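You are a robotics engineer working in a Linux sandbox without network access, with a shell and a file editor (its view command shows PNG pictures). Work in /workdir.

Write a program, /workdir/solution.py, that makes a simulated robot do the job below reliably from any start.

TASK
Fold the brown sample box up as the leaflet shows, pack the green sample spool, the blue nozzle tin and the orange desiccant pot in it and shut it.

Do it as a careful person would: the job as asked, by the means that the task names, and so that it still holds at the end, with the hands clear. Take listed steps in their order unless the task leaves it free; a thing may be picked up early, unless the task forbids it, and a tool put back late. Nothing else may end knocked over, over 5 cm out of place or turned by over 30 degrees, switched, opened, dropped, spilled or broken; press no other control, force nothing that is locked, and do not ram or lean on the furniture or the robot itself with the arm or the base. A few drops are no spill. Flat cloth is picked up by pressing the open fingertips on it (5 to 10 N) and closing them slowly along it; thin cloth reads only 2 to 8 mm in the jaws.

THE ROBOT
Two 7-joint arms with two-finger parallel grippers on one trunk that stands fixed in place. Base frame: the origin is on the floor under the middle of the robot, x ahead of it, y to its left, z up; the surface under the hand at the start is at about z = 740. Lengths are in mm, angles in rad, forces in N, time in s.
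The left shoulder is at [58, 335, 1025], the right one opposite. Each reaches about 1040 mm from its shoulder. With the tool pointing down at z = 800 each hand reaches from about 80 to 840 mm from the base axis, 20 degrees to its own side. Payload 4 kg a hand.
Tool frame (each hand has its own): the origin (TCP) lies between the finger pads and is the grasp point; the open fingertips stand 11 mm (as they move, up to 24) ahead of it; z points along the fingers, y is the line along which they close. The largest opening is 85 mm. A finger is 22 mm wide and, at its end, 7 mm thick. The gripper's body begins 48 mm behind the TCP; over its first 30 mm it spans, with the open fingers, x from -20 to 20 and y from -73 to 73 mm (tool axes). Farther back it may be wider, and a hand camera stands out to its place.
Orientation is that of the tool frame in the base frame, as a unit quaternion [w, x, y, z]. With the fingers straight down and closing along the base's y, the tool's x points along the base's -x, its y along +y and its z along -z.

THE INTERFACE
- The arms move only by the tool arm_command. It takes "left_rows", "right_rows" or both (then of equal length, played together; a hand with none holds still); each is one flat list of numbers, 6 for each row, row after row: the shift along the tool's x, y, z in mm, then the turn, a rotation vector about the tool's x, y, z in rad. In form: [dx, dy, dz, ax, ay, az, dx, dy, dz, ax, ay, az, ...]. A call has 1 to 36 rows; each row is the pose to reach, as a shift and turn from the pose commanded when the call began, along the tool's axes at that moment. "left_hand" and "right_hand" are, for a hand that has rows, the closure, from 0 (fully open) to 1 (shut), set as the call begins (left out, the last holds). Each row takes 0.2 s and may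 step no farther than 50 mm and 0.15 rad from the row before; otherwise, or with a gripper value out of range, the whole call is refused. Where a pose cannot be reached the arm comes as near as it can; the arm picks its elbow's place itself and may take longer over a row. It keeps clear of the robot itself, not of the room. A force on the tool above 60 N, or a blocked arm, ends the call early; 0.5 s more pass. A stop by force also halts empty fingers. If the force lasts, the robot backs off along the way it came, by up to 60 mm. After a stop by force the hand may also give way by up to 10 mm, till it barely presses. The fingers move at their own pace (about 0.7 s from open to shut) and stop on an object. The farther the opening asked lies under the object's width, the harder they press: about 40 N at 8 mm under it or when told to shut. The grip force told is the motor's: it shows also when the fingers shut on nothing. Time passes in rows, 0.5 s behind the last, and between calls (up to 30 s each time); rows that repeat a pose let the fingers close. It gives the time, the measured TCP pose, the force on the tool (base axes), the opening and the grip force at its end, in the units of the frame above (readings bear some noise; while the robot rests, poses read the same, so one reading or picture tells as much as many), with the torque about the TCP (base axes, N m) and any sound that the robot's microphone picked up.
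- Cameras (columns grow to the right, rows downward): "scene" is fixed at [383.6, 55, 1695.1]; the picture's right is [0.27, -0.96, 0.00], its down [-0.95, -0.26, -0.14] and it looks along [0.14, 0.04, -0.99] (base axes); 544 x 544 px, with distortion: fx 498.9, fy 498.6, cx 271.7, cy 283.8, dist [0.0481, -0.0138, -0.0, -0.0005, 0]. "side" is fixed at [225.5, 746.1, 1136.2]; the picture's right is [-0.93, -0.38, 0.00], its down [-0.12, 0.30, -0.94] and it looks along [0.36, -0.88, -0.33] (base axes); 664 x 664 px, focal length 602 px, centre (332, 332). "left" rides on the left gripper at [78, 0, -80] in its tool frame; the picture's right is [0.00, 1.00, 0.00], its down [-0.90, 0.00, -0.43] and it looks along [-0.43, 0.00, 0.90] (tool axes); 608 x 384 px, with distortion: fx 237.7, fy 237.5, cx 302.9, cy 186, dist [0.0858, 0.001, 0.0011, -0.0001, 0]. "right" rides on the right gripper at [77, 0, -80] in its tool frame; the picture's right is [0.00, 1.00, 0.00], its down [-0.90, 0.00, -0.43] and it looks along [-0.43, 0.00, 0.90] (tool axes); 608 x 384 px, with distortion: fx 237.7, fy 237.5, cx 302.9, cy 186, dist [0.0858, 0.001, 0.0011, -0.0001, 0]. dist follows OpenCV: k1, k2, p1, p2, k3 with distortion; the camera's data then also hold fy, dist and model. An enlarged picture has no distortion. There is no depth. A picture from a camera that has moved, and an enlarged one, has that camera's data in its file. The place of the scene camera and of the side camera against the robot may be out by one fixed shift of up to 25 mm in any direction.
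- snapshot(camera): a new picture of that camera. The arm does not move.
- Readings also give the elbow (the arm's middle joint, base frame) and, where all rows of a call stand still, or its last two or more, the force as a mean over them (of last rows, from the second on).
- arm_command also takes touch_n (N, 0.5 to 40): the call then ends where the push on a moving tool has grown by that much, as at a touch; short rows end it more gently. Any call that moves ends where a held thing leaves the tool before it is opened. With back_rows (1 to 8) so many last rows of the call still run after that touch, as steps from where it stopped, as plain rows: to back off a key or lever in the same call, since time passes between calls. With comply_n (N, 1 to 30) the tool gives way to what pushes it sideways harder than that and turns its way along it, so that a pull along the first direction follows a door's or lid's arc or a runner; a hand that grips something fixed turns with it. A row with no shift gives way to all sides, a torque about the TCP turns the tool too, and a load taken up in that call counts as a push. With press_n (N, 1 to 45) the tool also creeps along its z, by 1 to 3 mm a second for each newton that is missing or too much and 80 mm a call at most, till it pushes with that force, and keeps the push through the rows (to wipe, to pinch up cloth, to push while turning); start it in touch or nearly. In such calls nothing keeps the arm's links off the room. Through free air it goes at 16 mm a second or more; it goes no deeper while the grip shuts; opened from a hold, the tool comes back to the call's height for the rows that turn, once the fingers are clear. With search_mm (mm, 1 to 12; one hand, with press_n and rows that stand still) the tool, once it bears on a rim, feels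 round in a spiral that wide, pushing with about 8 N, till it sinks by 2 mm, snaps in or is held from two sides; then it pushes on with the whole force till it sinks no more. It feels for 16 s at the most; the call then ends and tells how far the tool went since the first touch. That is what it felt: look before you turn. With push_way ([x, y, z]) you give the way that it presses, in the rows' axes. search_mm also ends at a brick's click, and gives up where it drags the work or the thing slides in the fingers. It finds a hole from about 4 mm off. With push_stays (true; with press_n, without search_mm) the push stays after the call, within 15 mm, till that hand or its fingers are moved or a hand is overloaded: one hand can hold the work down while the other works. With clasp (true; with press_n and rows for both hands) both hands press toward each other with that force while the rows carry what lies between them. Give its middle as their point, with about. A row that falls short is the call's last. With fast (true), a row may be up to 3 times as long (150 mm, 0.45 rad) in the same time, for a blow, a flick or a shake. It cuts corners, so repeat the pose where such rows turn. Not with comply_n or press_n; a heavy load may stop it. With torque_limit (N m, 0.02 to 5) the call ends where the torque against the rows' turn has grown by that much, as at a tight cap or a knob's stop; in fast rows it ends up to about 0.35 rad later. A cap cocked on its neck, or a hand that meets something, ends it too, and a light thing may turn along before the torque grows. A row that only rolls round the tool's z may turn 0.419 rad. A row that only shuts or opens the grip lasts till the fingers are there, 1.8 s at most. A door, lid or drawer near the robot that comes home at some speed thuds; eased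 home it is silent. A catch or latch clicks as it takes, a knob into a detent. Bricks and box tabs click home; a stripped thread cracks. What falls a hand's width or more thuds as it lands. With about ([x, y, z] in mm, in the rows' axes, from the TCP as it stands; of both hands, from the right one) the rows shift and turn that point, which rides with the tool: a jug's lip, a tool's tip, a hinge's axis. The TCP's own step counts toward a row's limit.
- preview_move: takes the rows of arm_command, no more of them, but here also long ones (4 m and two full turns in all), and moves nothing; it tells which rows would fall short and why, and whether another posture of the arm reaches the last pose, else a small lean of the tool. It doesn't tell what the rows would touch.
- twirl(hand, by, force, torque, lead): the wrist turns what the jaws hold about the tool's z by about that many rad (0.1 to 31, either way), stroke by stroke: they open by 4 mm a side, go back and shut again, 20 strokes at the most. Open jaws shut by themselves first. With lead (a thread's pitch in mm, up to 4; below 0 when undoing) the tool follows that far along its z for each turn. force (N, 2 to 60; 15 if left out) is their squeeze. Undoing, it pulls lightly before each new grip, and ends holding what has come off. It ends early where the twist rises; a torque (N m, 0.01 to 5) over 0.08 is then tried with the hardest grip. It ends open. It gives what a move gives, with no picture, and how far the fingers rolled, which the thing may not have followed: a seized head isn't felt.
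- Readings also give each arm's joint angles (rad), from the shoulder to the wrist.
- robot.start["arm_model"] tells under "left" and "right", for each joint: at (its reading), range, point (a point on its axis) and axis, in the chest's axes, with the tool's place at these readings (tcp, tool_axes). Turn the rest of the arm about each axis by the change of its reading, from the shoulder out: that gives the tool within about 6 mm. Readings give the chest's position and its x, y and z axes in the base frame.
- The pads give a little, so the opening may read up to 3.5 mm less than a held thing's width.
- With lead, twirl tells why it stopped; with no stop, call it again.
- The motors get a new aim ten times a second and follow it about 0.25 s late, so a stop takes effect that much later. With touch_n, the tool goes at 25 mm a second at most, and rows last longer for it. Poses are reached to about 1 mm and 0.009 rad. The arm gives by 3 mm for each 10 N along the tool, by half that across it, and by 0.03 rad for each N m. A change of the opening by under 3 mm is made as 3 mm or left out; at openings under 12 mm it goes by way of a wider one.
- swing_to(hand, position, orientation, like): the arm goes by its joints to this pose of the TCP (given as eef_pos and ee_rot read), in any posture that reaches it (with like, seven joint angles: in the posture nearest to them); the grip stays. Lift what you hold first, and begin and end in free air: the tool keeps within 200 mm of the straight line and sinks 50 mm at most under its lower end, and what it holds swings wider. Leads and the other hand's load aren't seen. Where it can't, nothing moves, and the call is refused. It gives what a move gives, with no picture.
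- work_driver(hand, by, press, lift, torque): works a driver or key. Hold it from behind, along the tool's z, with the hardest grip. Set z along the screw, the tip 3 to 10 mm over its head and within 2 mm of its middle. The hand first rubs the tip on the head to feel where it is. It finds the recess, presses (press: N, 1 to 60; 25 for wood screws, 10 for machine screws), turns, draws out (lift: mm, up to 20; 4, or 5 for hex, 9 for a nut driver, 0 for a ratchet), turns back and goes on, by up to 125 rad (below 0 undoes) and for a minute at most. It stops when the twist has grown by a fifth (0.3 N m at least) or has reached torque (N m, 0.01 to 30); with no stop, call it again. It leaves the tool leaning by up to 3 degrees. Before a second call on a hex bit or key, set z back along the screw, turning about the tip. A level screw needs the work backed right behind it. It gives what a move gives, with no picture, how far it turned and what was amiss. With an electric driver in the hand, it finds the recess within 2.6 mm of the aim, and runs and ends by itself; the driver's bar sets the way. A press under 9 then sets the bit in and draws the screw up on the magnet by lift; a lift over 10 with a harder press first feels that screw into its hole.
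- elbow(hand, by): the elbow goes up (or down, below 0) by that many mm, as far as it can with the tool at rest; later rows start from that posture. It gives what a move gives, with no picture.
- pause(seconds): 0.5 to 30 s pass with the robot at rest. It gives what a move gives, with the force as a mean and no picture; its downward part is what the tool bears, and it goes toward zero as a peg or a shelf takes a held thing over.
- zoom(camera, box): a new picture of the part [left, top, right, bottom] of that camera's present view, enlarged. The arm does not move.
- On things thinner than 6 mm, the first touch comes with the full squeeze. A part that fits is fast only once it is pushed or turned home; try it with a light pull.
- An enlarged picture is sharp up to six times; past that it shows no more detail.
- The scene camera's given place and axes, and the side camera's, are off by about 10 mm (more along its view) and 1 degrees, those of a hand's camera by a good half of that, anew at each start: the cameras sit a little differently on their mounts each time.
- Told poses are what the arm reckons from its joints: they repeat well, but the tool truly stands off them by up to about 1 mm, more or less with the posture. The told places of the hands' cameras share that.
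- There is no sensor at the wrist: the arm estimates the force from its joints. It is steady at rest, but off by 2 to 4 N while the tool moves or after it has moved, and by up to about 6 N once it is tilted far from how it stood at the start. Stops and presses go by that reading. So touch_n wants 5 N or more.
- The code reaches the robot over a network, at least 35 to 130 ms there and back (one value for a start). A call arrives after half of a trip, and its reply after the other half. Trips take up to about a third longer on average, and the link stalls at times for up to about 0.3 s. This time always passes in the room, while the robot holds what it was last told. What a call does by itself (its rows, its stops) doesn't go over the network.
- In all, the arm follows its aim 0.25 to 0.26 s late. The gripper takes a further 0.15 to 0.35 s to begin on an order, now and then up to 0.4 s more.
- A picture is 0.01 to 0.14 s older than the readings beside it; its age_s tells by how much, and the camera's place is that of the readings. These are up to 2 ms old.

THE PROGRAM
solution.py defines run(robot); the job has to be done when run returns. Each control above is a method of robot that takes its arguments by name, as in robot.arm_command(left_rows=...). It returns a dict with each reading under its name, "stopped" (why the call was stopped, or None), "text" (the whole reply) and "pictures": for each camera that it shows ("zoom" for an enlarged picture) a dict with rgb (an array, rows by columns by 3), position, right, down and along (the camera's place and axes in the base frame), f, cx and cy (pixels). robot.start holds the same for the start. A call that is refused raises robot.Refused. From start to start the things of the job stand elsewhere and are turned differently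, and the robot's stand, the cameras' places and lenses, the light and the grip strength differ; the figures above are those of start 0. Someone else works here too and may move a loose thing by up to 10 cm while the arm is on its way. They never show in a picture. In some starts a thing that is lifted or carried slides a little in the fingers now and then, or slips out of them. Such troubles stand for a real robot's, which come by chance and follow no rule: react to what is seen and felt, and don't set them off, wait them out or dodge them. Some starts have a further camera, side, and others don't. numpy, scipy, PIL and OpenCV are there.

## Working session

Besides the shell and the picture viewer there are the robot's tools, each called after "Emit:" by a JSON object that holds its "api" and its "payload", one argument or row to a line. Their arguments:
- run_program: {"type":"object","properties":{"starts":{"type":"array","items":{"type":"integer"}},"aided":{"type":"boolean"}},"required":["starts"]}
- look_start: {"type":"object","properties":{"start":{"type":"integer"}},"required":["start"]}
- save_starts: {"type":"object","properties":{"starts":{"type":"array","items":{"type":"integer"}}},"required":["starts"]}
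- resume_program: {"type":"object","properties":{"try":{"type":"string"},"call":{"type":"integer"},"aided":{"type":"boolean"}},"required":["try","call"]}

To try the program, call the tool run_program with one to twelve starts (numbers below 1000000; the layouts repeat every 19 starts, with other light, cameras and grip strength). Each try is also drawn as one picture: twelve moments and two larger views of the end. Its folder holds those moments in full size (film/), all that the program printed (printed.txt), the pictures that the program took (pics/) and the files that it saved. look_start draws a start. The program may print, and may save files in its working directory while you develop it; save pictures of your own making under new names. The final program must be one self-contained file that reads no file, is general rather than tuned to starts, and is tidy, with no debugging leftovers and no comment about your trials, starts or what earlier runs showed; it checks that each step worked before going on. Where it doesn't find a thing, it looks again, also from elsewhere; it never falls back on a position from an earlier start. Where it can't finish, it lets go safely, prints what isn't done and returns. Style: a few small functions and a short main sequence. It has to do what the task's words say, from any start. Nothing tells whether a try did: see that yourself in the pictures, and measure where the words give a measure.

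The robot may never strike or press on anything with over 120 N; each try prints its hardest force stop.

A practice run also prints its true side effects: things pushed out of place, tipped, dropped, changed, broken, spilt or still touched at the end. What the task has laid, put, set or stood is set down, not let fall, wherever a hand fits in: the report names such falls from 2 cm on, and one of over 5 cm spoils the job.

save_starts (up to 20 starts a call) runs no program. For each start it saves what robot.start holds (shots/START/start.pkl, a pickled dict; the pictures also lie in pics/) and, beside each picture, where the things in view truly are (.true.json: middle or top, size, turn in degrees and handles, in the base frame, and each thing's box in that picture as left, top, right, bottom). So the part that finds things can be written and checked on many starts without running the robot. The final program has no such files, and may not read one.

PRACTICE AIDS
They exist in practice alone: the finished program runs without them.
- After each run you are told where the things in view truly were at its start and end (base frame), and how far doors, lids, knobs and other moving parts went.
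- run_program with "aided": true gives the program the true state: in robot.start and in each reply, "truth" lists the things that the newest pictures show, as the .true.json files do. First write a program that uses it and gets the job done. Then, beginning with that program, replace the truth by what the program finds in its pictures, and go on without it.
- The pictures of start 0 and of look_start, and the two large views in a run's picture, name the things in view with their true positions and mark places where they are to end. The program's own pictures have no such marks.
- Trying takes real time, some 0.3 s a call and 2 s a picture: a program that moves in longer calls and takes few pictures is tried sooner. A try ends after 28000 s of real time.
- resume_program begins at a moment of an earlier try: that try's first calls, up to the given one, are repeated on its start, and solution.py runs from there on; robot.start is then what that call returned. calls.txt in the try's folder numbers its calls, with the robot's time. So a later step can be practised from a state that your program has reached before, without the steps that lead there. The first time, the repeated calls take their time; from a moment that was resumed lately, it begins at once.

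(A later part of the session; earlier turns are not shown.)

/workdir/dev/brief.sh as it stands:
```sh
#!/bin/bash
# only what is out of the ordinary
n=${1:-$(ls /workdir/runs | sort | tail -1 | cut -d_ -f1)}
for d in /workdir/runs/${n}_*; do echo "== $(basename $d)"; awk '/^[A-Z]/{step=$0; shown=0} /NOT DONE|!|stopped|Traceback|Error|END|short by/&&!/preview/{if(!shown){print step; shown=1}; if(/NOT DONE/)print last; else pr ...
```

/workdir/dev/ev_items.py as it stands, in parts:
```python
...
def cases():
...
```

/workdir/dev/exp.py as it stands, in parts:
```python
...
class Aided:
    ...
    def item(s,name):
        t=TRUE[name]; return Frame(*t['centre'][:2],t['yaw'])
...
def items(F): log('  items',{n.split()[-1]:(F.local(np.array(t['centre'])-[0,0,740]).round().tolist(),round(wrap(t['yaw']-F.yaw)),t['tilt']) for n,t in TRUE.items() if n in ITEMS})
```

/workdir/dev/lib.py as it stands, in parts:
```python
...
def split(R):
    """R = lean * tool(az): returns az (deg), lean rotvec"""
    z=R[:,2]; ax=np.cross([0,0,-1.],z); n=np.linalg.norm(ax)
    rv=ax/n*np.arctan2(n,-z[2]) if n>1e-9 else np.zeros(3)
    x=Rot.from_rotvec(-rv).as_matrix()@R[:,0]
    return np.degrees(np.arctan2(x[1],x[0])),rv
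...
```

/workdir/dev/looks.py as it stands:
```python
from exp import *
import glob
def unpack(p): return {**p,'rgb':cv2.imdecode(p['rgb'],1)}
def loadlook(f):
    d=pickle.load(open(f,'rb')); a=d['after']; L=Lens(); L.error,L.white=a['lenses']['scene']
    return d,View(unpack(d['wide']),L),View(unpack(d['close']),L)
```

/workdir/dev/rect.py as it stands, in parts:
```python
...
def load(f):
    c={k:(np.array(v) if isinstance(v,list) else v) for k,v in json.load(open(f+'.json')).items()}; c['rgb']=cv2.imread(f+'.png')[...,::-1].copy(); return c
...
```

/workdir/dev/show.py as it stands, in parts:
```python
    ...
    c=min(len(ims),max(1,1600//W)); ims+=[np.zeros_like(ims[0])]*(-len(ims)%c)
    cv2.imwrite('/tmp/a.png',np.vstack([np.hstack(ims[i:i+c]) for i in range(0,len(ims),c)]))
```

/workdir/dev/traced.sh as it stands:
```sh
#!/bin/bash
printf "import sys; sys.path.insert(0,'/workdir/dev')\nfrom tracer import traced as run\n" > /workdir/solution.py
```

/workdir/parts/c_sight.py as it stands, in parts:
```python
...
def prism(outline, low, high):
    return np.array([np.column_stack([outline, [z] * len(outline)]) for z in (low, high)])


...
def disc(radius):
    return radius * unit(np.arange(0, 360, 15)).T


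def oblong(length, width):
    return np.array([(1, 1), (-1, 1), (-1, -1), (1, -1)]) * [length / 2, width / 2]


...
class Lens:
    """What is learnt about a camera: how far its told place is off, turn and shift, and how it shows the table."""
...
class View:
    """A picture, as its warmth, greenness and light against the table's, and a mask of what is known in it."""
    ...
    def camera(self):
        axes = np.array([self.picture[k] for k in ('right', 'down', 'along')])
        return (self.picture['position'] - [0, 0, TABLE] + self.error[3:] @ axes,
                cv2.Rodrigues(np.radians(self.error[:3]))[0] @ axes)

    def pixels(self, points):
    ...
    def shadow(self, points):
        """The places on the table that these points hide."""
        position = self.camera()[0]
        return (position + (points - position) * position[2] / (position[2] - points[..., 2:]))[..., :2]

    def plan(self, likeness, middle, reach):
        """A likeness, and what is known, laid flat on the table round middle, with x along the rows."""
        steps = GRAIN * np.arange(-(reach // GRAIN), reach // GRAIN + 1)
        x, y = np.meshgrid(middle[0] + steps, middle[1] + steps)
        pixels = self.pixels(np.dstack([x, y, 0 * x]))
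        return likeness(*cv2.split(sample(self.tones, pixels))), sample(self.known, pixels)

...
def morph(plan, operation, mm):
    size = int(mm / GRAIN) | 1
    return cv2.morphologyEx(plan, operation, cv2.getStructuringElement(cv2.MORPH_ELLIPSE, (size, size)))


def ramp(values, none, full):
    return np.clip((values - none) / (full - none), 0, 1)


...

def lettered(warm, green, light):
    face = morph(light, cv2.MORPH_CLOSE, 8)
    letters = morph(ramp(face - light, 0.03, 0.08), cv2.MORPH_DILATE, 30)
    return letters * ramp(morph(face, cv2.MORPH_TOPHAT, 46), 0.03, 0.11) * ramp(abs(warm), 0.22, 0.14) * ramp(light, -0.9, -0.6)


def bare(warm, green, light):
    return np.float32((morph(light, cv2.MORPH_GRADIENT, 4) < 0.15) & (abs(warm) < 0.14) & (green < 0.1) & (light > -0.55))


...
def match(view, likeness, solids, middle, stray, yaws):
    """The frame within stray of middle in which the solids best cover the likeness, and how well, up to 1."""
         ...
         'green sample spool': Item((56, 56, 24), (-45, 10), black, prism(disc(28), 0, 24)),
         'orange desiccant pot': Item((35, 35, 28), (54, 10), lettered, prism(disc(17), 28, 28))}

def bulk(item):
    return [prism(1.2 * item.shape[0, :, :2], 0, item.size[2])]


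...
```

Emit:
{"api": "run_program", "payload": {
  "starts": [0,2,3,4,6,7],
  "aided": true
}}

```text
start 0: the program ran to its end; ended at 655 s after 354 calls; force stops 0; side effects: none; picture: runs/085_start0/film.png
truly, at the start (base frame, mm): brown sample box middle [439.0, 18.0, 741.0], turned -63.0 degrees; green sample spool middle [587.0, 281.0, 752.0], turned -4.0 degrees; brown sample box inside top [440.0, 19.0, 743.0], turned -63.0 degrees; blue nozzle tin middle [418.0, -199.0, 750.0], turned 10.0 degrees; orange desiccant pot middle [666.0, -98.0, 754.0], turned 102.0 degrees; brown sample box left lid wing middle [550.0, 189.0, 741.0], turned to 0.0 degrees (shut 90.0, open 0.0); brown sample box right side middle [489.0, -82.0, 741.0], turned to 0.0 degrees (shut 90.0, open 0.0); brown sample box left back ear middle [468.0, 158.0, 741.0], turned to 0.0 degrees (shut 90.0, open 0.0); brown sample box right front ear middle [408.0, -123.0, 741.0], turned to -0.0 degrees (shut 90.0, open 0.0); brown sample box right back ear middle [569.0, -42.0, 741.0], turned to 0.0 degrees (shut 90.0, open 0.0); yellow cloth middle [562.0, 529.0, 758.0], its own corners [[491.0, 600.0, 743.0], [561.0, 522.0, 743.0], [687.0, 484.0, 743.0], [494.0, 516.0, 743.0]], 25% lying open; brown sample box lid flap middle [666.0, 132.0, 741.0], turned to 0.0 degrees (shut 90.0, open 0.0); brown sample box lid middle [594.0, 96.0, 741.0], turned to -0.0 degrees (shut 90.0, open 0.0); brown sample box left side middle [388.0, 118.0, 741.0], turned to 0.0 degrees (shut 90.0, open 0.0); brown sample box back wall middle [519.0, 58.0, 741.0], turned to -0.0 degrees (shut 90.0, open 0.0); brown sample box right lid wing middle [643.0, 6.0, 741.0], turned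 to 0.0 degrees (shut 90.0, open 0.0)
truly, at the end (base frame, mm): brown sample box middle [494.0, -45.0, 741.0], turned 1.0 degrees; green sample spool middle [448.0, -36.0, 755.0], turned 57.0 degrees; brown sample box inside top [494.0, -43.0, 743.0], turned 1.0 degrees; blue nozzle tin middle [505.0, -40.0, 753.0], turned 91.0 degrees; orange desiccant pot middle [552.0, -36.0, 757.0], turned 177.0 degrees; yellow cloth middle [562.0, 529.0, 758.0], its own corners [[491.0, 600.0, 743.0], [561.0, 522.0, 743.0], [687.0, 484.0, 743.0], [494.0, 516.0, 743.0]], 25% lying open; brown sample box left front ear middle [430.0, -111.0, 762.0], turned to 89.5 degrees (shut 90.0, open 0.0); brown sample box wall top middle [495.0, -111.0, 782.0], turned to 91.6 degrees (shut 90.0, open 0.0); planet carrier middle [619.0, -546.0, 758.0], turned -81.0 degrees; brown sample box front wall middle [495.0, -114.0, 762.0], turned to 89.3 degrees (shut 90.0, open 0.0); brown sample box inner wall middle [495.0, -107.0, 762.0], turned to 87.4 degrees (shut 90.0, open 0.0); brown sample box lid flap middle [495.0, -102.0, 760.0], turned to 83.6 degrees (shut 90.0, open 0.0); ring gear middle [579.0, -672.0, 754.0], turned -108.0 degrees; brown sample box left side middle [403.0, -46.0, 762.0], turned to 90.4 degrees (shut 90.0, open 0.0); brown sample box right front ear middle [561.0, -110.0, 762.0], turned to 89.5 degrees (shut 90.0, open 0.0); brown sample box left lid wing middle [407.0, -40.0, 764.0], turned to 89.5 degrees (shut 90.0, open 0.0)
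truly, parts that move: brown sample box left lid wing turns from 90 (shut) to 0 (open) degrees: 0 at the start, 0 to 171.8 on the way, 89.5 at the end; brown sample box right side turns from 90 (shut) to 0 (open) degrees: 0 at the start, 0 to 153.7 on the way, 90.2 at the end; brown sample box left back ear turns from 90 (shut) to 0 (open) degrees: 0 at the start, -56.8 to 153.2 on the way, 89.3 at the end; brown sample box right front ear turns from 90 (shut) to 0 (open) degrees: -0 at the start, -56.1 to 141.9 on the way, 89.5 at the end; brown sample box right back ear turns from 90 (shut) to 0 (open) degrees: 0 at the start, -56.1 to 145.2 on the way, 89.3 at the end; brown sample box lid flap turns from 90 (shut) to 0 (open) degrees: 0 at the start, 0 to 103.3 on the way, 83.6 at the end; brown sample box lid turns from 90 (shut) to 0 (open) degrees: -0 at the start, -6.7 to 95.8 on the way, 95.8 at the end; brown sample box left side turns from 90 (shut) to 0 (open) degrees: 0 at the start, 0 to 153.9 on the way, 90.4 at the end

start 2: the program ran to its end; ended at 434 s after 247 calls; force stops 0; side effects: none; picture: runs/085_start2/film.png
truly, at the start (base frame, mm): brown sample box middle [543.0, 23.0, 741.0], turned -74.0 degrees; green sample spool middle [767.0, 289.0, 752.0], turned 30.0 degrees; brown sample box inside top [545.0, 24.0, 743.0], turned -74.0 degrees; blue nozzle tin middle [521.0, -162.0, 750.0], turned -169.0 degrees; orange desiccant pot middle [755.0, -107.0, 754.0], turned -13.0 degrees; brown sample box left back ear middle [599.0, 155.0, 741.0], turned to 0.0 degrees (shut 90.0, open 0.0); brown sample box left side middle [513.0, 131.0, 741.0], turned to 0.0 degrees (shut 90.0, open 0.0); brown sample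 box left lid wing middle [686.0, 169.0, 741.0], turned to 0.0 degrees (shut 90.0, open 0.0); brown sample box left front ear middle [425.0, 106.0, 741.0], turned to -0.0 degrees (shut 90.0, open 0.0); brown sample box back wall middle [630.0, 47.0, 741.0], turned to -0.0 degrees (shut 90.0, open 0.0); brown sample box right front ear middle [485.0, -109.0, 741.0], turned to -0.0 degrees (shut 90.0, open 0.0); brown sample box lid middle [711.0, 70.0, 741.0], turned to -0.0 degrees (shut 90.0, open 0.0); brown sample box front wall middle [457.0, -1.0, 741.0], turned to -0.0 degrees (shut 90.0, open 0.0); brown sample box wall top middle [434.0, -7.0, 741.0], turned to -0.0 degrees (shut 90.0, open 0.0); brown sample box inner wall middle [411.0, -14.0, 741.0], turned to -0.0 degrees (shut 90.0, open 0.0); brown sample box right side middle [573.0, -85.0, 741.0], turned to 0.0 degrees (shut 90.0, open 0.0)
truly, at the end (base frame, mm): brown sample box middle [541.0, 22.0, 742.0], turned -74.0 degrees; green sample spool middle [538.0, 65.0, 755.0], turned 1.0 degrees; brown sample box inside top [543.0, 23.0, 743.0], turned -74.0 degrees; blue nozzle tin middle [552.0, 15.0, 753.0], turned -164.0 degrees; orange desiccant pot middle [755.0, -107.0, 754.0], turned -13.0 degrees; brown sample box left side middle [516.0, 110.0, 762.0], turned to 90.7 degrees (shut 90.0, open 0.0); brown sample box left front ear middle [460.0, 67.0, 762.0], turned to 89.5 degrees (shut 90.0, open 0.0); yellow cloth middle [662.0, 579.0, 758.0], its own corners [[591.0, 650.0, 743.0], [661.0, 572.0, 743.0], [787.0, 534.0, 743.0], [594.0, 566.0, 743.0]], 25% lying open; brown sample box right front ear middle [496.0, -59.0, 762.0], turned to 89.5 degrees (shut 90.0, open 0.0); brown sample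 box left back ear middle [586.0, 106.0, 762.0], turned to 89.0 degrees (shut 90.0, open 0.0); brown sample box right side middle [567.0, -66.0, 762.0], turned to 90.6 degrees (shut 90.0, open 0.0); brown sample box wall top middle [478.0, 4.0, 782.0], turned to 93.8 degrees (shut 90.0, open 0.0); brown sample box left lid wing middle [683.0, 169.0, 742.0], turned to 0.0 degrees (shut 90.0, open 0.0)
truly, parts that move: brown sample box left back ear turns from 90 (shut) to 0 (open) degrees: 0 at the start, -57.4 to 152.7 on the way, 89 at the end; brown sample box left side turns from 90 (shut) to 0 (open) degrees: 0 at the start, 0 to 154.1 on the way, 90.7 at the end; brown sample box left lid wing turns from 90 (shut) to 0 (open) degrees: 0 at the start, 0 to 0 on the way, 0 at the end; brown sample box left front ear turns from 90 (shut) to 0 (open) degrees: -0 at the start, -57.5 to 152.6 on the way, 89.5 at the end; brown sample box back wall turns from 90 (shut) to 0 (open) degrees: -0 at the start, -0.3 to 0.3 on the way, -0 at the end; brown sample box right front ear turns from 90 (shut) to 0 (open) degrees: -0 at the start, -53.8 to 142.1 on the way, 89.5 at the end; brown sample box lid turns from 90 (shut) to 0 (open) degrees: -0 at the start, -0.2 to 0.1 on the way, 0 at the end; brown sample box front wall turns from 90 (shut) to 0 (open) degrees: -0 at the start, -0.1 to 90.9 on the way, 89.3 at the end

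start 3: the program ran to its end; ended at 446 s after 233 calls; force stops 0; side effects: kit box lid is still touched; picture: runs/085_start3/film.png
truly, at the start (base frame, mm): brown sample box middle [520.0, 39.0, 741.0], turned -109.0 degrees; green sample spool middle [582.0, 217.0, 752.0], turned 147.0 degrees; brown sample box inside top [521.0, 38.0, 743.0], turned -109.0 degrees; blue nozzle tin middle [568.0, -202.0, 750.0], turned -158.0 degrees; orange desiccant pot middle [705.0, -194.0, 754.0], turned 147.0 degrees; brown sample box left front ear middle [469.0, 174.0, 741.0], turned to -0.0 degrees (shut 90.0, open 0.0); brown sample box left side middle [556.0, 145.0, 741.0], turned to 0.0 degrees (shut 90.0, open 0.0); brown sample box front wall middle [435.0, 67.0, 741.0], turned to -0.0 degrees (shut 90.0, open 0.0); brown sample box left back ear middle [640.0, 116.0, 741.0], turned to 0.0 degrees (shut 90.0, open 0.0); brown sample box wall top middle [412.0, 75.0, 741.0], turned to -0.0 degrees (shut 90.0, open 0.0); brown sample box inner wall middle [390.0, 83.0, 741.0], turned to -0.0 degrees (shut 90.0, open 0.0); brown sample box back wall middle [605.0, 10.0, 741.0], turned to -0.0 degrees (shut 90.0, open 0.0); brown sample box left lid wing middle [720.0, 78.0, 741.0], turned to 0.0 degrees (shut 90.0, open 0.0); brown sample box right back ear middle [568.0, -96.0, 741.0], turned to 0.0 degrees (shut 90.0, open 0.0); brown sample box right front ear middle [397.0, -38.0, 741.0], turned to -0.0 degrees (shut 90.0, open 0.0); brown sample box right side middle [484.0, -68.0, 741.0], turned to 0.0 degrees (shut 90.0, open 0.0)
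truly, at the end (base frame, mm): brown sample box middle [489.0, -40.0, 742.0], turned 0.0 degrees; green sample spool middle [445.0, -30.0, 755.0], turned -111.0 degrees; brown sample box inside top [489.0, -38.0, 743.0], turned 0.0 degrees; blue nozzle tin middle [499.0, -34.0, 753.0], turned -92.0 degrees; orange desiccant pot middle [548.0, -34.0, 757.0], turned -110.0 degrees; brown sample box lid middle [489.0, 134.0, 741.0], turned to 0.0 degrees (shut 90.0, open 0.0); brown sample box lid flap middle [489.0, 214.0, 741.0], turned to 0.3 degrees (shut 90.0, open 0.0); brown sample box right lid wing middle [591.0, 137.0, 741.0], turned to 0.3 degrees (shut 90.0, open 0.0); brown sample box left lid wing middle [405.0, 137.0, 756.0], turned to 100.7 degrees (shut 90.0, open 0.0); brown sample box back wall middle [489.0, 50.0, 741.0], turned to -0.1 degrees (shut 90.0, open 0.0); brown sample box left back ear middle [421.0, 28.0, 762.0], turned to 84.1 degrees (shut 90.0, open 0.0); brown sample box right back ear middle [557.0, 25.0, 762.0], turned to 90.4 degrees (shut 90.0, open 0.0); brown sample box left side middle [397.0, -40.0, 762.0], turned to 89.9 degrees (shut 90.0, open 0.0); brown sample box right side middle [580.0, -40.0, 762.0], turned to 90.0 degrees (shut 90.0, open 0.0); brown sample box left front ear middle [423.0, -106.0, 762.0], turned to 89.5 degrees (shut 90.0, open 0.0); brown sample box wall top middle [488.0, -106.0, 782.0], turned to 91.8 degrees (shut 90.0, open 0.0)
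truly, parts that move: brown sample box left front ear turns from 90 (shut) to 0 (open) degrees: -0 at the start, -58.2 to 143.5 on the way, 89.5 at the end; brown sample box left side turns from 90 (shut) to 0 (open) degrees: 0 at the start, 0 to 154.3 on the way, 89.9 at the end; brown sample box front wall turns from 90 (shut) to 0 (open) degrees: -0 at the start, -0.2 to 90.7 on the way, 89.3 at the end; brown sample box left back ear turns from 90 (shut) to 0 (open) degrees: 0 at the start, -58.1 to 144.7 on the way, 84.1 at the end; brown sample box wall top turns from 90 (shut) to 0 (open) degrees: -0 at the start, -0.1 to 98.2 on the way, 91.8 at the end; brown sample box inner wall turns from 90 (shut) to 0 (open) degrees: -0 at the start, -0.1 to 108.5 on the way, 87.2 at the end; brown sample box back wall turns from 90 (shut) to 0 (open) degrees: -0 at the start, -0.7 to 0.3 on the way, -0.1 at the end; brown sample box left lid wing turns from 90 (shut) to 0 (open) degrees: 0 at the start, -3 to 170.6 on the way, 100.7 at the end

start 4: the program ran to its end; ended at 450 s after 252 calls; force stops 0; side effects: none; picture: runs/085_start4/film.png
truly, at the start (base frame, mm): brown sample box middle [580.0, -11.0, 741.0], turned -98.0 degrees; green sample spool middle [624.0, 188.0, 752.0], turned 19.0 degrees; brown sample box inside top [581.0, -12.0, 743.0], turned -98.0 degrees; blue nozzle tin middle [556.0, -253.0, 750.0], turned -55.0 degrees; orange desiccant pot middle [781.0, -208.0, 754.0], turned -114.0 degrees; brown sample box left front ear middle [506.0, 113.0, 741.0], turned to -0.0 degrees (shut 90.0, open 0.0); brown sample box left side middle [596.0, 100.0, 741.0], turned to 0.0 degrees (shut 90.0, open 0.0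); brown sample box front wall middle [491.0, 2.0, 741.0], turned to -0.0 degrees (shut 90.0, open 0.0); brown sample box wall top middle [467.0, 5.0, 741.0], turned to -0.0 degrees (shut 90.0, open 0.0); brown sample box inner wall middle [444.0, 9.0, 741.0], turned to -0.0 degrees (shut 90.0, open 0.0); brown sample box left back ear middle [684.0, 86.0, 741.0], turned to 0.0 degrees (shut 90.0, open 0.0); brown sample box back wall middle [669.0, -24.0, 741.0], turned to -0.0 degrees (shut 90.0, open 0.0); brown sample box left lid wing middle [770.0, 64.0, 741.0], turned to 0.0 degrees (shut 90.0, open 0.0); brown sample box right front ear middle [473.0, -109.0, 741.0], turned to -0.0 degrees (shut 90.0, open 0.0); brown sample box right side middle [563.0, -122.0, 741.0], turned to 0.0 degrees (shut 90.0, open 0.0); brown sample box lid middle [752.0, -37.0, 741.0], turned to -0.0 degrees (shut 90.0, open 0.0)
truly, at the end (base frame, mm): brown sample box middle [582.0, -11.0, 741.0], turned -99.0 degrees; green sample spool middle [598.0, 33.0, 755.0], turned 11.0 degrees; brown sample box inside top [584.0, -11.0, 743.0], turned -99.0 degrees; blue nozzle tin middle [590.0, -24.0, 753.0], turned -9.0 degrees; orange desiccant pot middle [781.0, -208.0, 754.0], turned -114.0 degrees; brown sample box right front ear middle [507.0, -66.0, 762.0], turned to 89.5 degrees (shut 90.0, open 0.0); brown sample box right side middle [569.0, -102.0, 762.0], turned to 90.2 degrees (shut 90.0, open 0.0); yellow cloth middle [713.0, 479.0, 758.0], its own corners [[641.0, 550.0, 743.0], [711.0, 472.0, 743.0], [838.0, 435.0, 743.0], [644.0, 466.0, 743.0]], 25% lying open; brown sample box left front ear middle [527.0, 64.0, 762.0], turned to 89.5 degrees (shut 90.0, open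 0.0); brown sample box left side middle [596.0, 79.0, 762.0], turned to 89.9 degrees (shut 90.0, open 0.0)
truly, parts that move: brown sample box left front ear turns from 90 (shut) to 0 (open) degrees: -0 at the start, -56.9 to 143 on the way, 89.5 at the end; brown sample box left side turns from 90 (shut) to 0 (open) degrees: 0 at the start, 0 to 154 on the way, 89.9 at the end; brown sample box front wall turns from 90 (shut) to 0 (open) degrees: -0 at the start, -0.1 to 90.8 on the way, 89.4 at the end; brown sample box wall top turns from 90 (shut) to 0 (open) degrees: -0 at the start, -1.7 to 98.1 on the way, 80.6 at the end; brown sample box inner wall turns from 90 (shut) to 0 (open) degrees: -0 at the start, -2.5 to 109.5 on the way, 98.2 at the end; brown sample box left back ear turns from 90 (shut) to 0 (open) degrees: 0 at the start, -56.9 to 146.2 on the way, 85.7 at the end; brown sample box back wall turns from 90 (shut) to 0 (open) degrees: -0 at the start, -0.3 to 0.3 on the way, 0 at the end; brown sample box left lid wing turns from 90 (shut) to 0 (open) degrees: 0 at the start, 0 to 0 on the way, -0 at the end

start 6: the program ran to its end; ended at 610 s after 324 calls; force stops 0; side effects: none; picture: runs/085_start6/film.png
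truly, at the start (base frame, mm): brown sample box middle [473.0, 43.0, 741.0], turned -88.0 degrees; green sample spool middle [431.0, 245.0, 752.0], turned 18.0 degrees; brown sample box inside top [475.0, 43.0, 743.0], turned -88.0 degrees; blue nozzle tin middle [487.0, -153.0, 750.0], turned 33.0 degrees; orange desiccant pot middle [373.0, -145.0, 754.0], turned 95.0 degrees; brown sample box right side middle [477.0, -69.0, 741.0], turned to 0.0 degrees (shut 90.0, open 0.0); brown sample box right back ear middle [566.0, -66.0, 741.0], turned to 0.0 degrees (shut 90.0, open 0.0); brown sample box left side middle [470.0, 155.0, 741.0], turned to 0.0 degrees (shut 90.0, open 0.0); brown sample box right front ear middle [385.0, -72.0, 741.0], turned to -0.0 degrees (shut 90.0, open 0.0); brown sample box left back ear middle [559.0, 158.0, 741.0], turned to 0.0 degrees (shut 90.0, open 0.0); brown sample box right lid wing middle [653.0, -54.0, 741.0], turned to 0.0 degrees (shut 90.0, open 0.0); brown sample box left front ear middle [378.0, 152.0, 741.0], turned to -0.0 degrees (shut 90.0, open 0.0); brown sample box left lid wing middle [647.0, 151.0, 741.0], turned to 0.0 degrees (shut 90.0, open 0.0); brown sample box back wall middle [563.0, 46.0, 741.0], turned to -0.0 degrees (shut 90.0, open 0.0); brown sample box front wall middle [383.0, 40.0, 741.0], turned to -0.0 degrees (shut 90.0, open 0.0); brown sample box lid middle [647.0, 49.0, 741.0], turned to 0.0 degrees (shut 90.0, open 0.0)
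truly, at the end (base frame, mm): brown sample box middle [488.0, -38.0, 741.0], turned -1.0 degrees; green sample spool middle [446.0, -28.0, 755.0], turned 106.0 degrees; brown sample box inside top [488.0, -36.0, 743.0], turned -1.0 degrees; blue nozzle tin middle [499.0, -25.0, 753.0], turned 89.0 degrees; orange desiccant pot middle [545.0, -30.0, 757.0], turned -177.0 degrees; yellow cloth middle [513.0, 579.0, 758.0], its own corners [[441.0, 649.0, 743.0], [511.0, 572.0, 743.0], [638.0, 534.0, 743.0], [444.0, 566.0, 743.0]], 25% lying open; planet carrier middle [569.0, -496.0, 758.0], turned -81.0 degrees; ring gear middle [529.0, -622.0, 754.0], turned -108.0 degrees; brown sample box left front ear middle [421.0, -103.0, 762.0], turned to 89.5 degrees (shut 90.0, open 0.0); brown sample box wall top middle [487.0, -104.0, 782.0], turned to 92.0 degrees (shut 90.0, open 0.0); brown sample box front wall middle [487.0, -107.0, 762.0], turned to 89.3 degrees (shut 90.0, open 0.0); brown sample box inner wall middle [487.0, -100.0, 762.0], turned to 87.0 degrees (shut 90.0, open 0.0); brown sample box lid flap middle [487.0, -95.0, 760.0], turned to 83.7 degrees (shut 90.0, open 0.0); brown sample box right front ear middle [553.0, -105.0, 762.0], turned to 89.5 degrees (shut 90.0, open 0.0); brown sample box left side middle [396.0, -36.0, 762.0], turned to 89.8 degrees (shut 90.0, open 0.0); brown sample box left lid wing middle [401.0, -31.0, 764.0], turned to 89.8 degrees (shut 90.0, open 0.0)
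truly, parts that move: brown sample box right side turns from 90 (shut) to 0 (open) degrees: 0 at the start, 0 to 154.1 on the way, 90.3 at the end; brown sample box right back ear turns from 90 (shut) to 0 (open) degrees: 0 at the start, -57.2 to 152.6 on the way, 89.3 at the end; brown sample box left side turns from 90 (shut) to 0 (open) degrees: 0 at the start, 0 to 153.1 on the way, 89.8 at the end; brown sample box right front ear turns from 90 (shut) to 0 (open) degrees: -0 at the start, -57.2 to 151 on the way, 89.5 at the end; brown sample box left back ear turns from 90 (shut) to 0 (open) degrees: 0 at the start, -54.1 to 152.8 on the way, 89.4 at the end; brown sample box right lid wing turns from 90 (shut) to 0 (open) degrees: 0 at the start, 0 to 172 on the way, 101.5 at the end; brown sample box left front ear turns from 90 (shut) to 0 (open) degrees: -0 at the start, -54.1 to 147.4 on the way, 89.5 at the end; brown sample box left lid wing turns from 90 (shut) to 0 (open) degrees: 0 at the start, 0 to 168.1 on the way, 89.8 at the end

start 7: the program ran to its end; ended at 619 s after 344 calls; force stops 0; side effects: none; picture: runs/085_start7/film.png
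truly, at the start (base frame, mm): brown sample box middle [601.0, -5.0, 741.0], turned -81.0 degrees; green sample spool middle [617.0, 187.0, 752.0], turned 175.0 degrees; brown sample box inside top [603.0, -5.0, 743.0], turned -81.0 degrees; blue nozzle tin middle [484.0, -224.0, 750.0], turned 10.0 degrees; orange desiccant pot middle [632.0, -207.0, 754.0], turned 23.0 degrees; brown sample box left front ear middle [494.0, 92.0, 741.0], turned to -0.0 degrees (shut 90.0, open 0.0); brown sample box left side middle [584.0, 106.0, 741.0], turned to 0.0 degrees (shut 90.0, open 0.0); brown sample box right front ear middle [528.0, -130.0, 741.0], turned to -0.0 degrees (shut 90.0, open 0.0); brown sample box left back ear middle [672.0, 119.0, 741.0], turned to 0.0 degrees (shut 90.0, open 0.0); brown sample box front wall middle [513.0, -19.0, 741.0], turned to -0.0 degrees (shut 90.0, open 0.0); brown sample box wall top middle [489.0, -22.0, 741.0], turned to -0.0 degrees (shut 90.0, open 0.0); brown sample box inner wall middle [466.0, -26.0, 741.0], turned to 0.0 degrees (shut 90.0, open 0.0); brown sample box right side middle [618.0, -116.0, 741.0], turned to 0.0 degrees (shut 90.0, open 0.0); brown sample box back wall middle [690.0, 8.0, 741.0], turned to -0.0 degrees (shut 90.0, open 0.0); brown sample box left lid wing middle [761.0, 123.0, 741.0], turned to 0.0 degrees (shut 90.0, open 0.0); brown sample box lid middle [774.0, 21.0, 741.0], turned to -0.0 degrees (shut 90.0, open 0.0)
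truly, at the end (base frame, mm): brown sample box middle [486.0, -39.0, 741.0], turned -1.0 degrees; green sample spool middle [444.0, -28.0, 755.0], turned -111.0 degrees; brown sample box inside top [486.0, -38.0, 743.0], turned -1.0 degrees; blue nozzle tin middle [497.0, -31.0, 753.0], turned 88.0 degrees; orange desiccant pot middle [544.0, -31.0, 757.0], turned 112.0 degrees; brown sample box left front ear middle [419.0, -104.0, 762.0], turned to 89.5 degrees (shut 90.0, open 0.0); brown sample box wall top middle [485.0, -105.0, 783.0], turned to 80.4 degrees (shut 90.0, open 0.0); brown sample box front wall middle [485.0, -109.0, 762.0], turned to 89.4 degrees (shut 90.0, open 0.0); yellow cloth middle [663.0, 479.0, 758.0], its own corners [[591.0, 550.0, 743.0], [661.0, 472.0, 743.0], [788.0, 434.0, 743.0], [594.0, 466.0, 743.0]], 25% lying open; brown sample box inner wall middle [485.0, -102.0, 764.0], turned to 98.5 degrees (shut 90.0, open 0.0); brown sample box lid flap middle [485.0, -97.0, 760.0], turned to 83.8 degrees (shut 90.0, open 0.0); brown sample box right front ear middle [551.0, -107.0, 762.0], turned to 89.5 degrees (shut 90.0, open 0.0); brown sample box left side middle [395.0, -38.0, 762.0], turned to 89.7 degrees (shut 90.0, open 0.0); brown sample box left lid wing middle [399.0, -33.0, 764.0], turned to 89.9 degrees (shut 90.0, open 0.0); brown sample box left back ear middle [419.0, 28.0, 762.0], turned to 89.3 degrees (shut 90.0, open 0.0); brown sample box lid middle [487.0, -32.0, 779.0], turned to 95.7 degrees (shut 90.0, open 0.0)
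truly, parts that move: brown sample box left front ear turns from 90 (shut) to 0 (open) degrees: -0 at the start, -53.1 to 145.4 on the way, 89.5 at the end; brown sample box left side turns from 90 (shut) to 0 (open) degrees: 0 at the start, 0 to 152.9 on the way, 89.7 at the end; brown sample box right front ear turns from 90 (shut) to 0 (open) degrees: -0 at the start, -47 to 144.5 on the way, 89.5 at the end; brown sample box left back ear turns from 90 (shut) to 0 (open) degrees: 0 at the start, -53 to 143.6 on the way, 89.3 at the end; brown sample box front wall turns from 90 (shut) to 0 (open) degrees: -0 at the start, -0.2 to 90.7 on the way, 89.4 at the end; brown sample box wall top turns from 90 (shut) to 0 (open) degrees: -0 at the start, -0 to 96 on the way, 80.4 at the end; brown sample box inner wall turns from 90 (shut) to 0 (open) degrees: 0 at the start, 0 to 108.5 on the way, 98.5 at the end; brown sample box right side turns from 90 (shut) to 0 (open) degrees: 0 at the start, 0 to 151.3 on the way, 89.9 at the end
```

```bash
cd /workdir && dev/brief.sh
```

```text
== 085_start0
Lock  left 23 (-35, -90, -10) room 36
   t294 #145  left hand out of reach, approached as far as the arm can: row 5 (row 5: the arm would meet the robot's body; short by 16
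  ! Lock: a pose is out of reach
  look t301 #150 box [435.8  19.4 -62.8] err [-0.9 -0.9  0.2] iw=7~7 top=22~24 fw=51~49
Wing  right 14 (12, 0, (0, 0)) room 33
  look t463 #253 box [495.5 -40.6   0.8] err [-0.5  0.5 -0.2] LW=3~17
Shut  left 35 (0, 0, (0, 10)) room 20
   END {'LLW': (90, 24), 'flap': (84, 20), 'RLW': (102, 85), 'iw': (87, 22), 'top': (92, 42)}
  ! The box is packed and shut.
== 085_start2
Pack orange desiccant pot right 9 35
  ! Pack: the orange desiccant pot has been moved
  look t356 #191 box [539.9  22.  -73.8] err [-0.3 -1.1  0.2] 
Pack orange desiccant pot right 9 35
  ! Pack: the orange desiccant pot has been moved
  look t366 #199 box [539.6  22.1 -73.9] err [-0.5 -1.3  0.1] 
Pack orange desiccant pot right 9 35
  ! Pack: the orange desiccant pot has been moved
  look t378 #207 box [540.1  21.2 -73.6] err [ 0.5 -1.1  0.4] 
Pack orange desiccant pot right 9 35
  ! Pack: the orange desiccant pot has been moved
  look t389 #215 box [539.8  22.1 -73.8] err [-0.4 -1.1  0.2] 
Pack orange desiccant pot right 9 35
  ! Pack: the orange desiccant pot has been moved
  look t400 #223 box [539.6  22.1 -74. ] err [-0.5 -1.3  0. ] 
Pack orange desiccant pot right 9 35
  ! Pack: the orange desiccant pot has been moved
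  look t412 #231 box [539.9  22.1 -73.8] err [-0.4 -1.   0.2] 
Pack orange desiccant pot right 9 35
  ! Pack: the orange desiccant pot has been moved
  look t423 #239 box [539.9  22.  -73.8] err [-0.3 -1.1  0.2] 
Pack orange desiccant pot right 9 35
  ! Pack: the orange desiccant pot has been moved
  look t433 #247 box [539.7  22.  -73.9] err [-0.4 -1.3  0.1] 
  ! Not done: the orange desiccant pot is not packed
== 085_start3
Wing  right 12 (12, 0, (0, 0)) room 26
   t446 #233  right hand out of reach, approached as far as the arm can: row 2 (row 2: the arm would meet the other arm; short by 21.0
  ! Not done: a pose is out of reach
== 085_start4
Pack orange desiccant pot right 10 35
  ! Pack: the orange desiccant pot has been moved
  look t379 #196 box [582.1 -12.2 -98.5] err [1.1 0.3 0.5] 
Pack orange desiccant pot right 10 35
  ! Pack: the orange desiccant pot has been moved
  look t388 #204 box [581.9 -13.2 -98.2] err [2.2 0.3 0.8] 
Pack orange desiccant pot right 10 35
  ! Pack: the orange desiccant pot has been moved
  look t400 #212 box [581.9 -12.9 -98.3] err [1.9 0.2 0.7] 
Pack orange desiccant pot right 10 35
  ! Pack: the orange desiccant pot has been moved
  look t410 #220 box [581.9 -13.1 -98.3] err [2.1 0.2 0.7] 
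Pack orange desiccant pot right 10 35
  ! Pack: the orange desiccant pot has been moved
  look t421 #228 box [582.2 -11.6 -98.7] err [0.5 0.3 0.3] 
Pack orange desiccant pot right 10 35
  ! Pack: the orange desiccant pot has been moved
  look t431 #236 box [582.1 -12.2 -98.6] err [1.1 0.3 0.4] 
Pack orange desiccant pot right 10 35
  ! Pack: the orange desiccant pot has been moved
  look t440 #244 box [582.1 -12.1 -98.6] err [1.1 0.3 0.4] 
Pack orange desiccant pot right 10 35
  ! Pack: the orange desiccant pot has been moved
  look t450 #252 box [582.  -12.8 -98.4] err [1.8 0.2 0.6] 
  ! Not done: the orange desiccant pot is not packed
== 085_start6
Lock  left 19 (-35, -90, -10) room 36
   t298 #136 stopped in row 3 (left hand): the held thing left the tool; the comman
   t301 #138 stopped in row 4 (left hand): the held thing left the tool; the comman
Shut  left 35 (0, 0, (0, 10)) room 20
   END {'RLW': (102, 82), 'LLW': (90, 24), 'top': (92, 42), 'iw': (87, 22), 'flap': (84, 20)}
  ! The box is packed and shut.
== 085_start7
Lock  left 23 (-35, -90, -10) room 31
   t308 #149 stopped in row 3 (left hand): the held thing left the tool; the comman
Shut  left 35 (0, 0, (0, 10)) room 20
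   END {'top': (80, 43), 'iw': (98, 24), 'LLW': (90, 24), 'RLW': (102, 83), 'flap': (84, 20)}
  ! The box is packed and shut.
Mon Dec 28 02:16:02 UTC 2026
```

```bash
cd /workdir && grep -h -A1 "^Pack orange" runs/085*/log.txt | grep hover | sort | uniq -c; tail -8 runs/085_start3/log.txt; cat > dev/hov.py <<'E'
from looks import *
import json
def hover(run,name):
    """the last hand picture of the pack step of that item"""
    d=pickle.load(open(sorted(glob.glob(f'/workdir/runs/{run}/look*.pkl'))[0],'rb'))
    out=[]
    for f in sorted(glob.glob(f'/workdir/runs/{run}/pics/*.json'))[12:]:
        h=f[:-5].split('_')[-1]
        if h in HANDS:
            p=json.load(open(f)); p={k:(np.array(v) if isinstance(v,list) else v) for k,v in p.items()}
            c=np.r_[d['true'][name]['centre'][:2],0]
            if np.linalg.norm(p['position'][:2]-c[:2])<130 and p['position'][2]<950:
                p['rgb']=cv2.imread(f[:-4]+'png')[...,::-1]; L=Lens(); L.error,L.white=d['after']['lenses'][h]; out.append((View(p,L),c))
    return out
if __name__=='__main__':
    ims=[]
    for run in ['083_start1']+[f'085_start{k}' for k in (0,2,3,4,6,7)]:
        v,c=hover(run,'orange desiccant pot')[-1]; it=ITEMS['orange desiccant pot']
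        f,s=match(v,it.likeness,[it.shape],c,14,[0]); print(run,round(s,2),f.origin[:2]-c[:2],v.tones[tuple(v.pixels(c+[0,12,28]).astype(int)[::-1])].round(2).tolist())
        mid=np.r_[v.shadow(c+[0,0,28]),0]
        pl,_=v.plan(it.likeness,mid,60); li,_=v.plan(lambda a,b,c:c,mid,60); wa,_=v.plan(lambda a,b,c:a,mid,60)
        u=v.pixels(c+[0,0,28]).astype(int); crop=v.picture['rgb'][u[1]-60:u[1]+60,u[0]-60:u[0]+60,::-1]
        g=lambda a:cv2.resize(np.uint8(np.clip(a,0,1)*255)[...,None].repeat(3,2),(220,220),interpolation=0)
        ims.append(np.vstack([cv2.resize(crop,(220,220)),g(pl),g(li/1.5+1)]))
    cv2.imwrite('/tmp/a.png',np.hstack(ims))
E
cd dev; python3 hov.py
```

```text
      1    hover (0.64, array([-2.,  0.])) [-0.7  1.1]
      1    hover (0.72, array([-2.,  0.])) [-2.3  1.1]
      1    hover (0.75, array([2., 2.])) [-1.2  4.4]
      1    hover (0.88, array([2., 2.])) [0.1 3.1]
     16    hover None None
   hover (0.75, array([2., 2.])) [-1.2  4.4]
  look t388 #200 box [ 516.7   38.8 -109.7] err [-0.3 -1.5 -0.7] 
   at [57.5  8.2 17. ]
Slide  left 3 
  look t409 #217 box [486.3 -40.6  -0.6] err [-1.7 -0.6 -0.6] 
Wing  right 12 (12, 0, (0, 0)) room 26
   t446 #233  right hand out of reach, approached as far as the arm can: row 2 (row 2: the arm would meet the other arm; short by 21.0
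  ! Not done: a pose is out of reach
083_start1 0.77 [ 4. -2.] [0.05000000074505806, 0.0, -0.23000000417232513]
085_start0 0.88 [0. 4.] [0.07000000029802322, 0.009999999776482582, -0.3100000023841858]
085_start2 0.14 [14.  2.] [0.09000000357627869, 0.019999999552965164, -0.3799999952316284]
085_start3 0.76 [0. 6.] [0.03999999910593033, 0.0, 0.28999999165534973]
085_start4 0.04 [-14. -12.] [0.05999999865889549, 0.019999999552965164, -0.1899999976158142]
085_start6 0.64 [-2.  2.] [0.09000000357627869, 0.009999999776482582, -0.30000001192092896]
085_start7 0.7 [-2.  2.] [0.03999999910593033, 0.009999999776482582, -0.1599999964237213]
```

View /tmp/a.png

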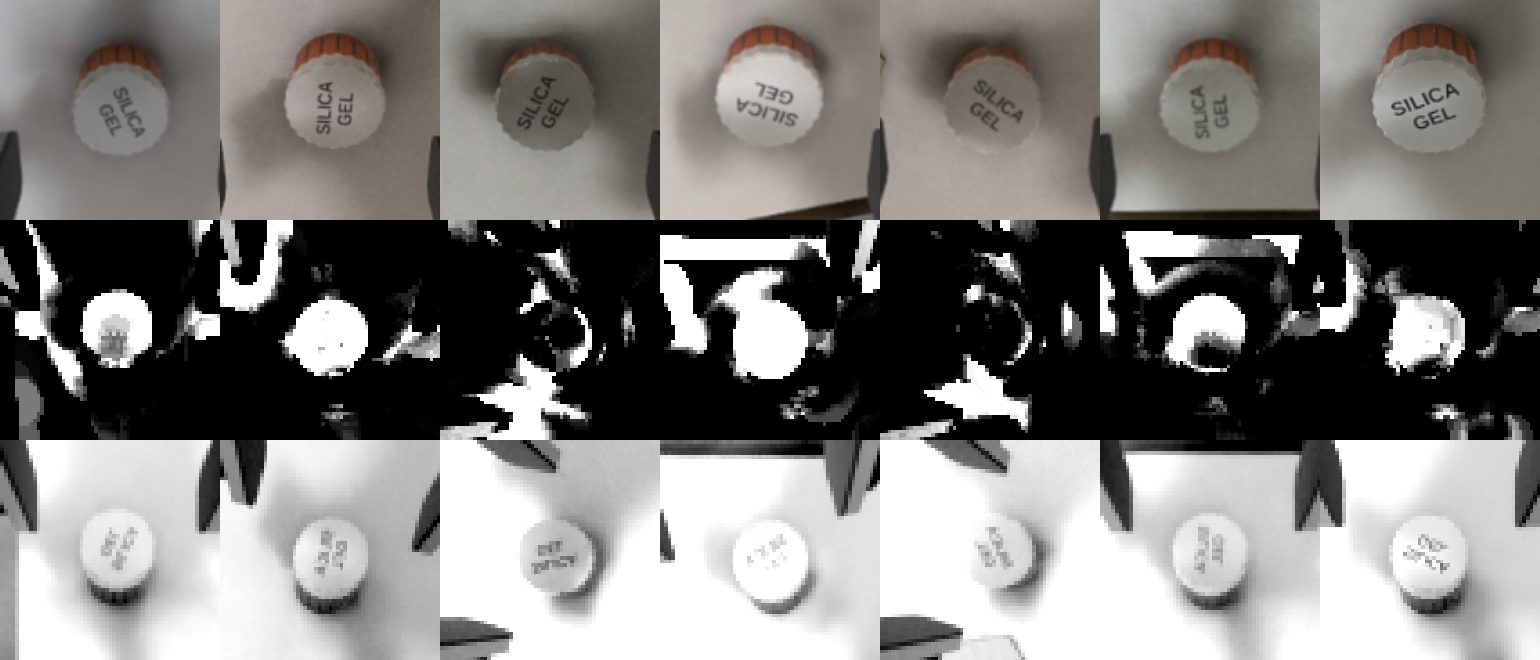

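```bash
cd /workdir && python3 - <<'E'
p='parts/c_sight.py'; s=open(p).read()
a=s.index('def lettered('); b=s.index('def bare(')
s=s[:a]+'''def lettered(warm, green, light):
    strokes = ramp(morph(light, cv2.MORPH_BLACKHAT, 8), 0.04, 0.1) * ramp(abs(warm), 0.22, 0.14) * ramp(light, -1.2, -0.8)
    return morph(strokes, cv2.MORPH_CLOSE, 10)


'''+s[b:]
s=s.replace("lettered, prism(disc(17), 28, 28))","lettered, prism(disc(9.5), 28, 28))")
s=s.replace("    return [prism(1.2 * item.shape[0, :, :2], 0, item.size[2])]","    return [prism(oblong(*item.size[:2]) * 1.1, 0, item.size[2])]")
open(p,'w').write(s)
E
cd dev; python3 hov.py | cut -c1-40; rm /tmp/cases.pkl; python3 ev_items.py | tail -4
```

```text
083_start1 0.57 [ 4. -2.] [0.05000000074
085_start0 0.5 [0. 2.] [0.07000000029802
085_start2 0.52 [2. 4.] [0.0900000035762
085_start3 0.5 [0. 4.] [0.03999999910593
085_start4 0.57 [2. 0.] [0.0599999986588
085_start6 0.56 [-2.  0.] [0.09000000357
085_start7 0.52 [0. 2.] [0.0399999991059
orange desiccant pot score min/med 0.0 0.0 err med/90 140.0 140.0 false max 0.61
  low [('s1', 0), ('s2', 0), ('s3', 0), ('s4', 0), ('s5', 0), ('s7', 0)]
  err [('s9', 595), ('s23', 594), ('s24', 479), ('s13', 419), ('s36', 245), ('s0', 226)]
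  false [('s23', 0.61), ('s0', 0.59), ('s18', 0.56)] [('085_start0/look276', 0.54), ('085_start0/look226', 0.54), ('085_start0/look297', 0.54)]
```

```bash
cd /workdir/dev && cat > /tmp/t.py <<'E'
import sys; sys.path.insert(0,'/workdir/dev')
from hov import *
n='orange desiccant pot'
V=[hover(run,n)[-1] for run in ['083_start1']+[f'085_start{k}' for k in (0,2,3,4,6,7)]]
C=pickle.load(open('/tmp/cases.pkl','rb'))
for tag,p,(e,w),T,top in [C[i] for i in (2,12,20,36,8,16)]+C[50::22]:
    L=Lens(); L.error,L.white=e,w; V.append((View(p,L),np.r_[T[n]['centre'][:2],0]))
ims=[]
g=lambda a:cv2.resize(np.uint8(np.clip(a,0,1)*255)[...,None].repeat(3,2),(120,120),interpolation=0)
for v,c in V[:14]:
    mid=np.r_[v.shadow(c+[0,0,28]),0]
    ims.append(np.vstack([g(v.plan(f,mid,40)[0]) for f in (lambda a,b,c:c/1.5+.7,lambda a,b,c:a+.3,lambda a,b,c:morph(c,cv2.MORPH_BLACKHAT,8)*5,lettered)]))
cv2.imwrite('/tmp/a.png',np.hstack(ims))
E
python3 /tmp/t.py
```

```text
(no output)
```

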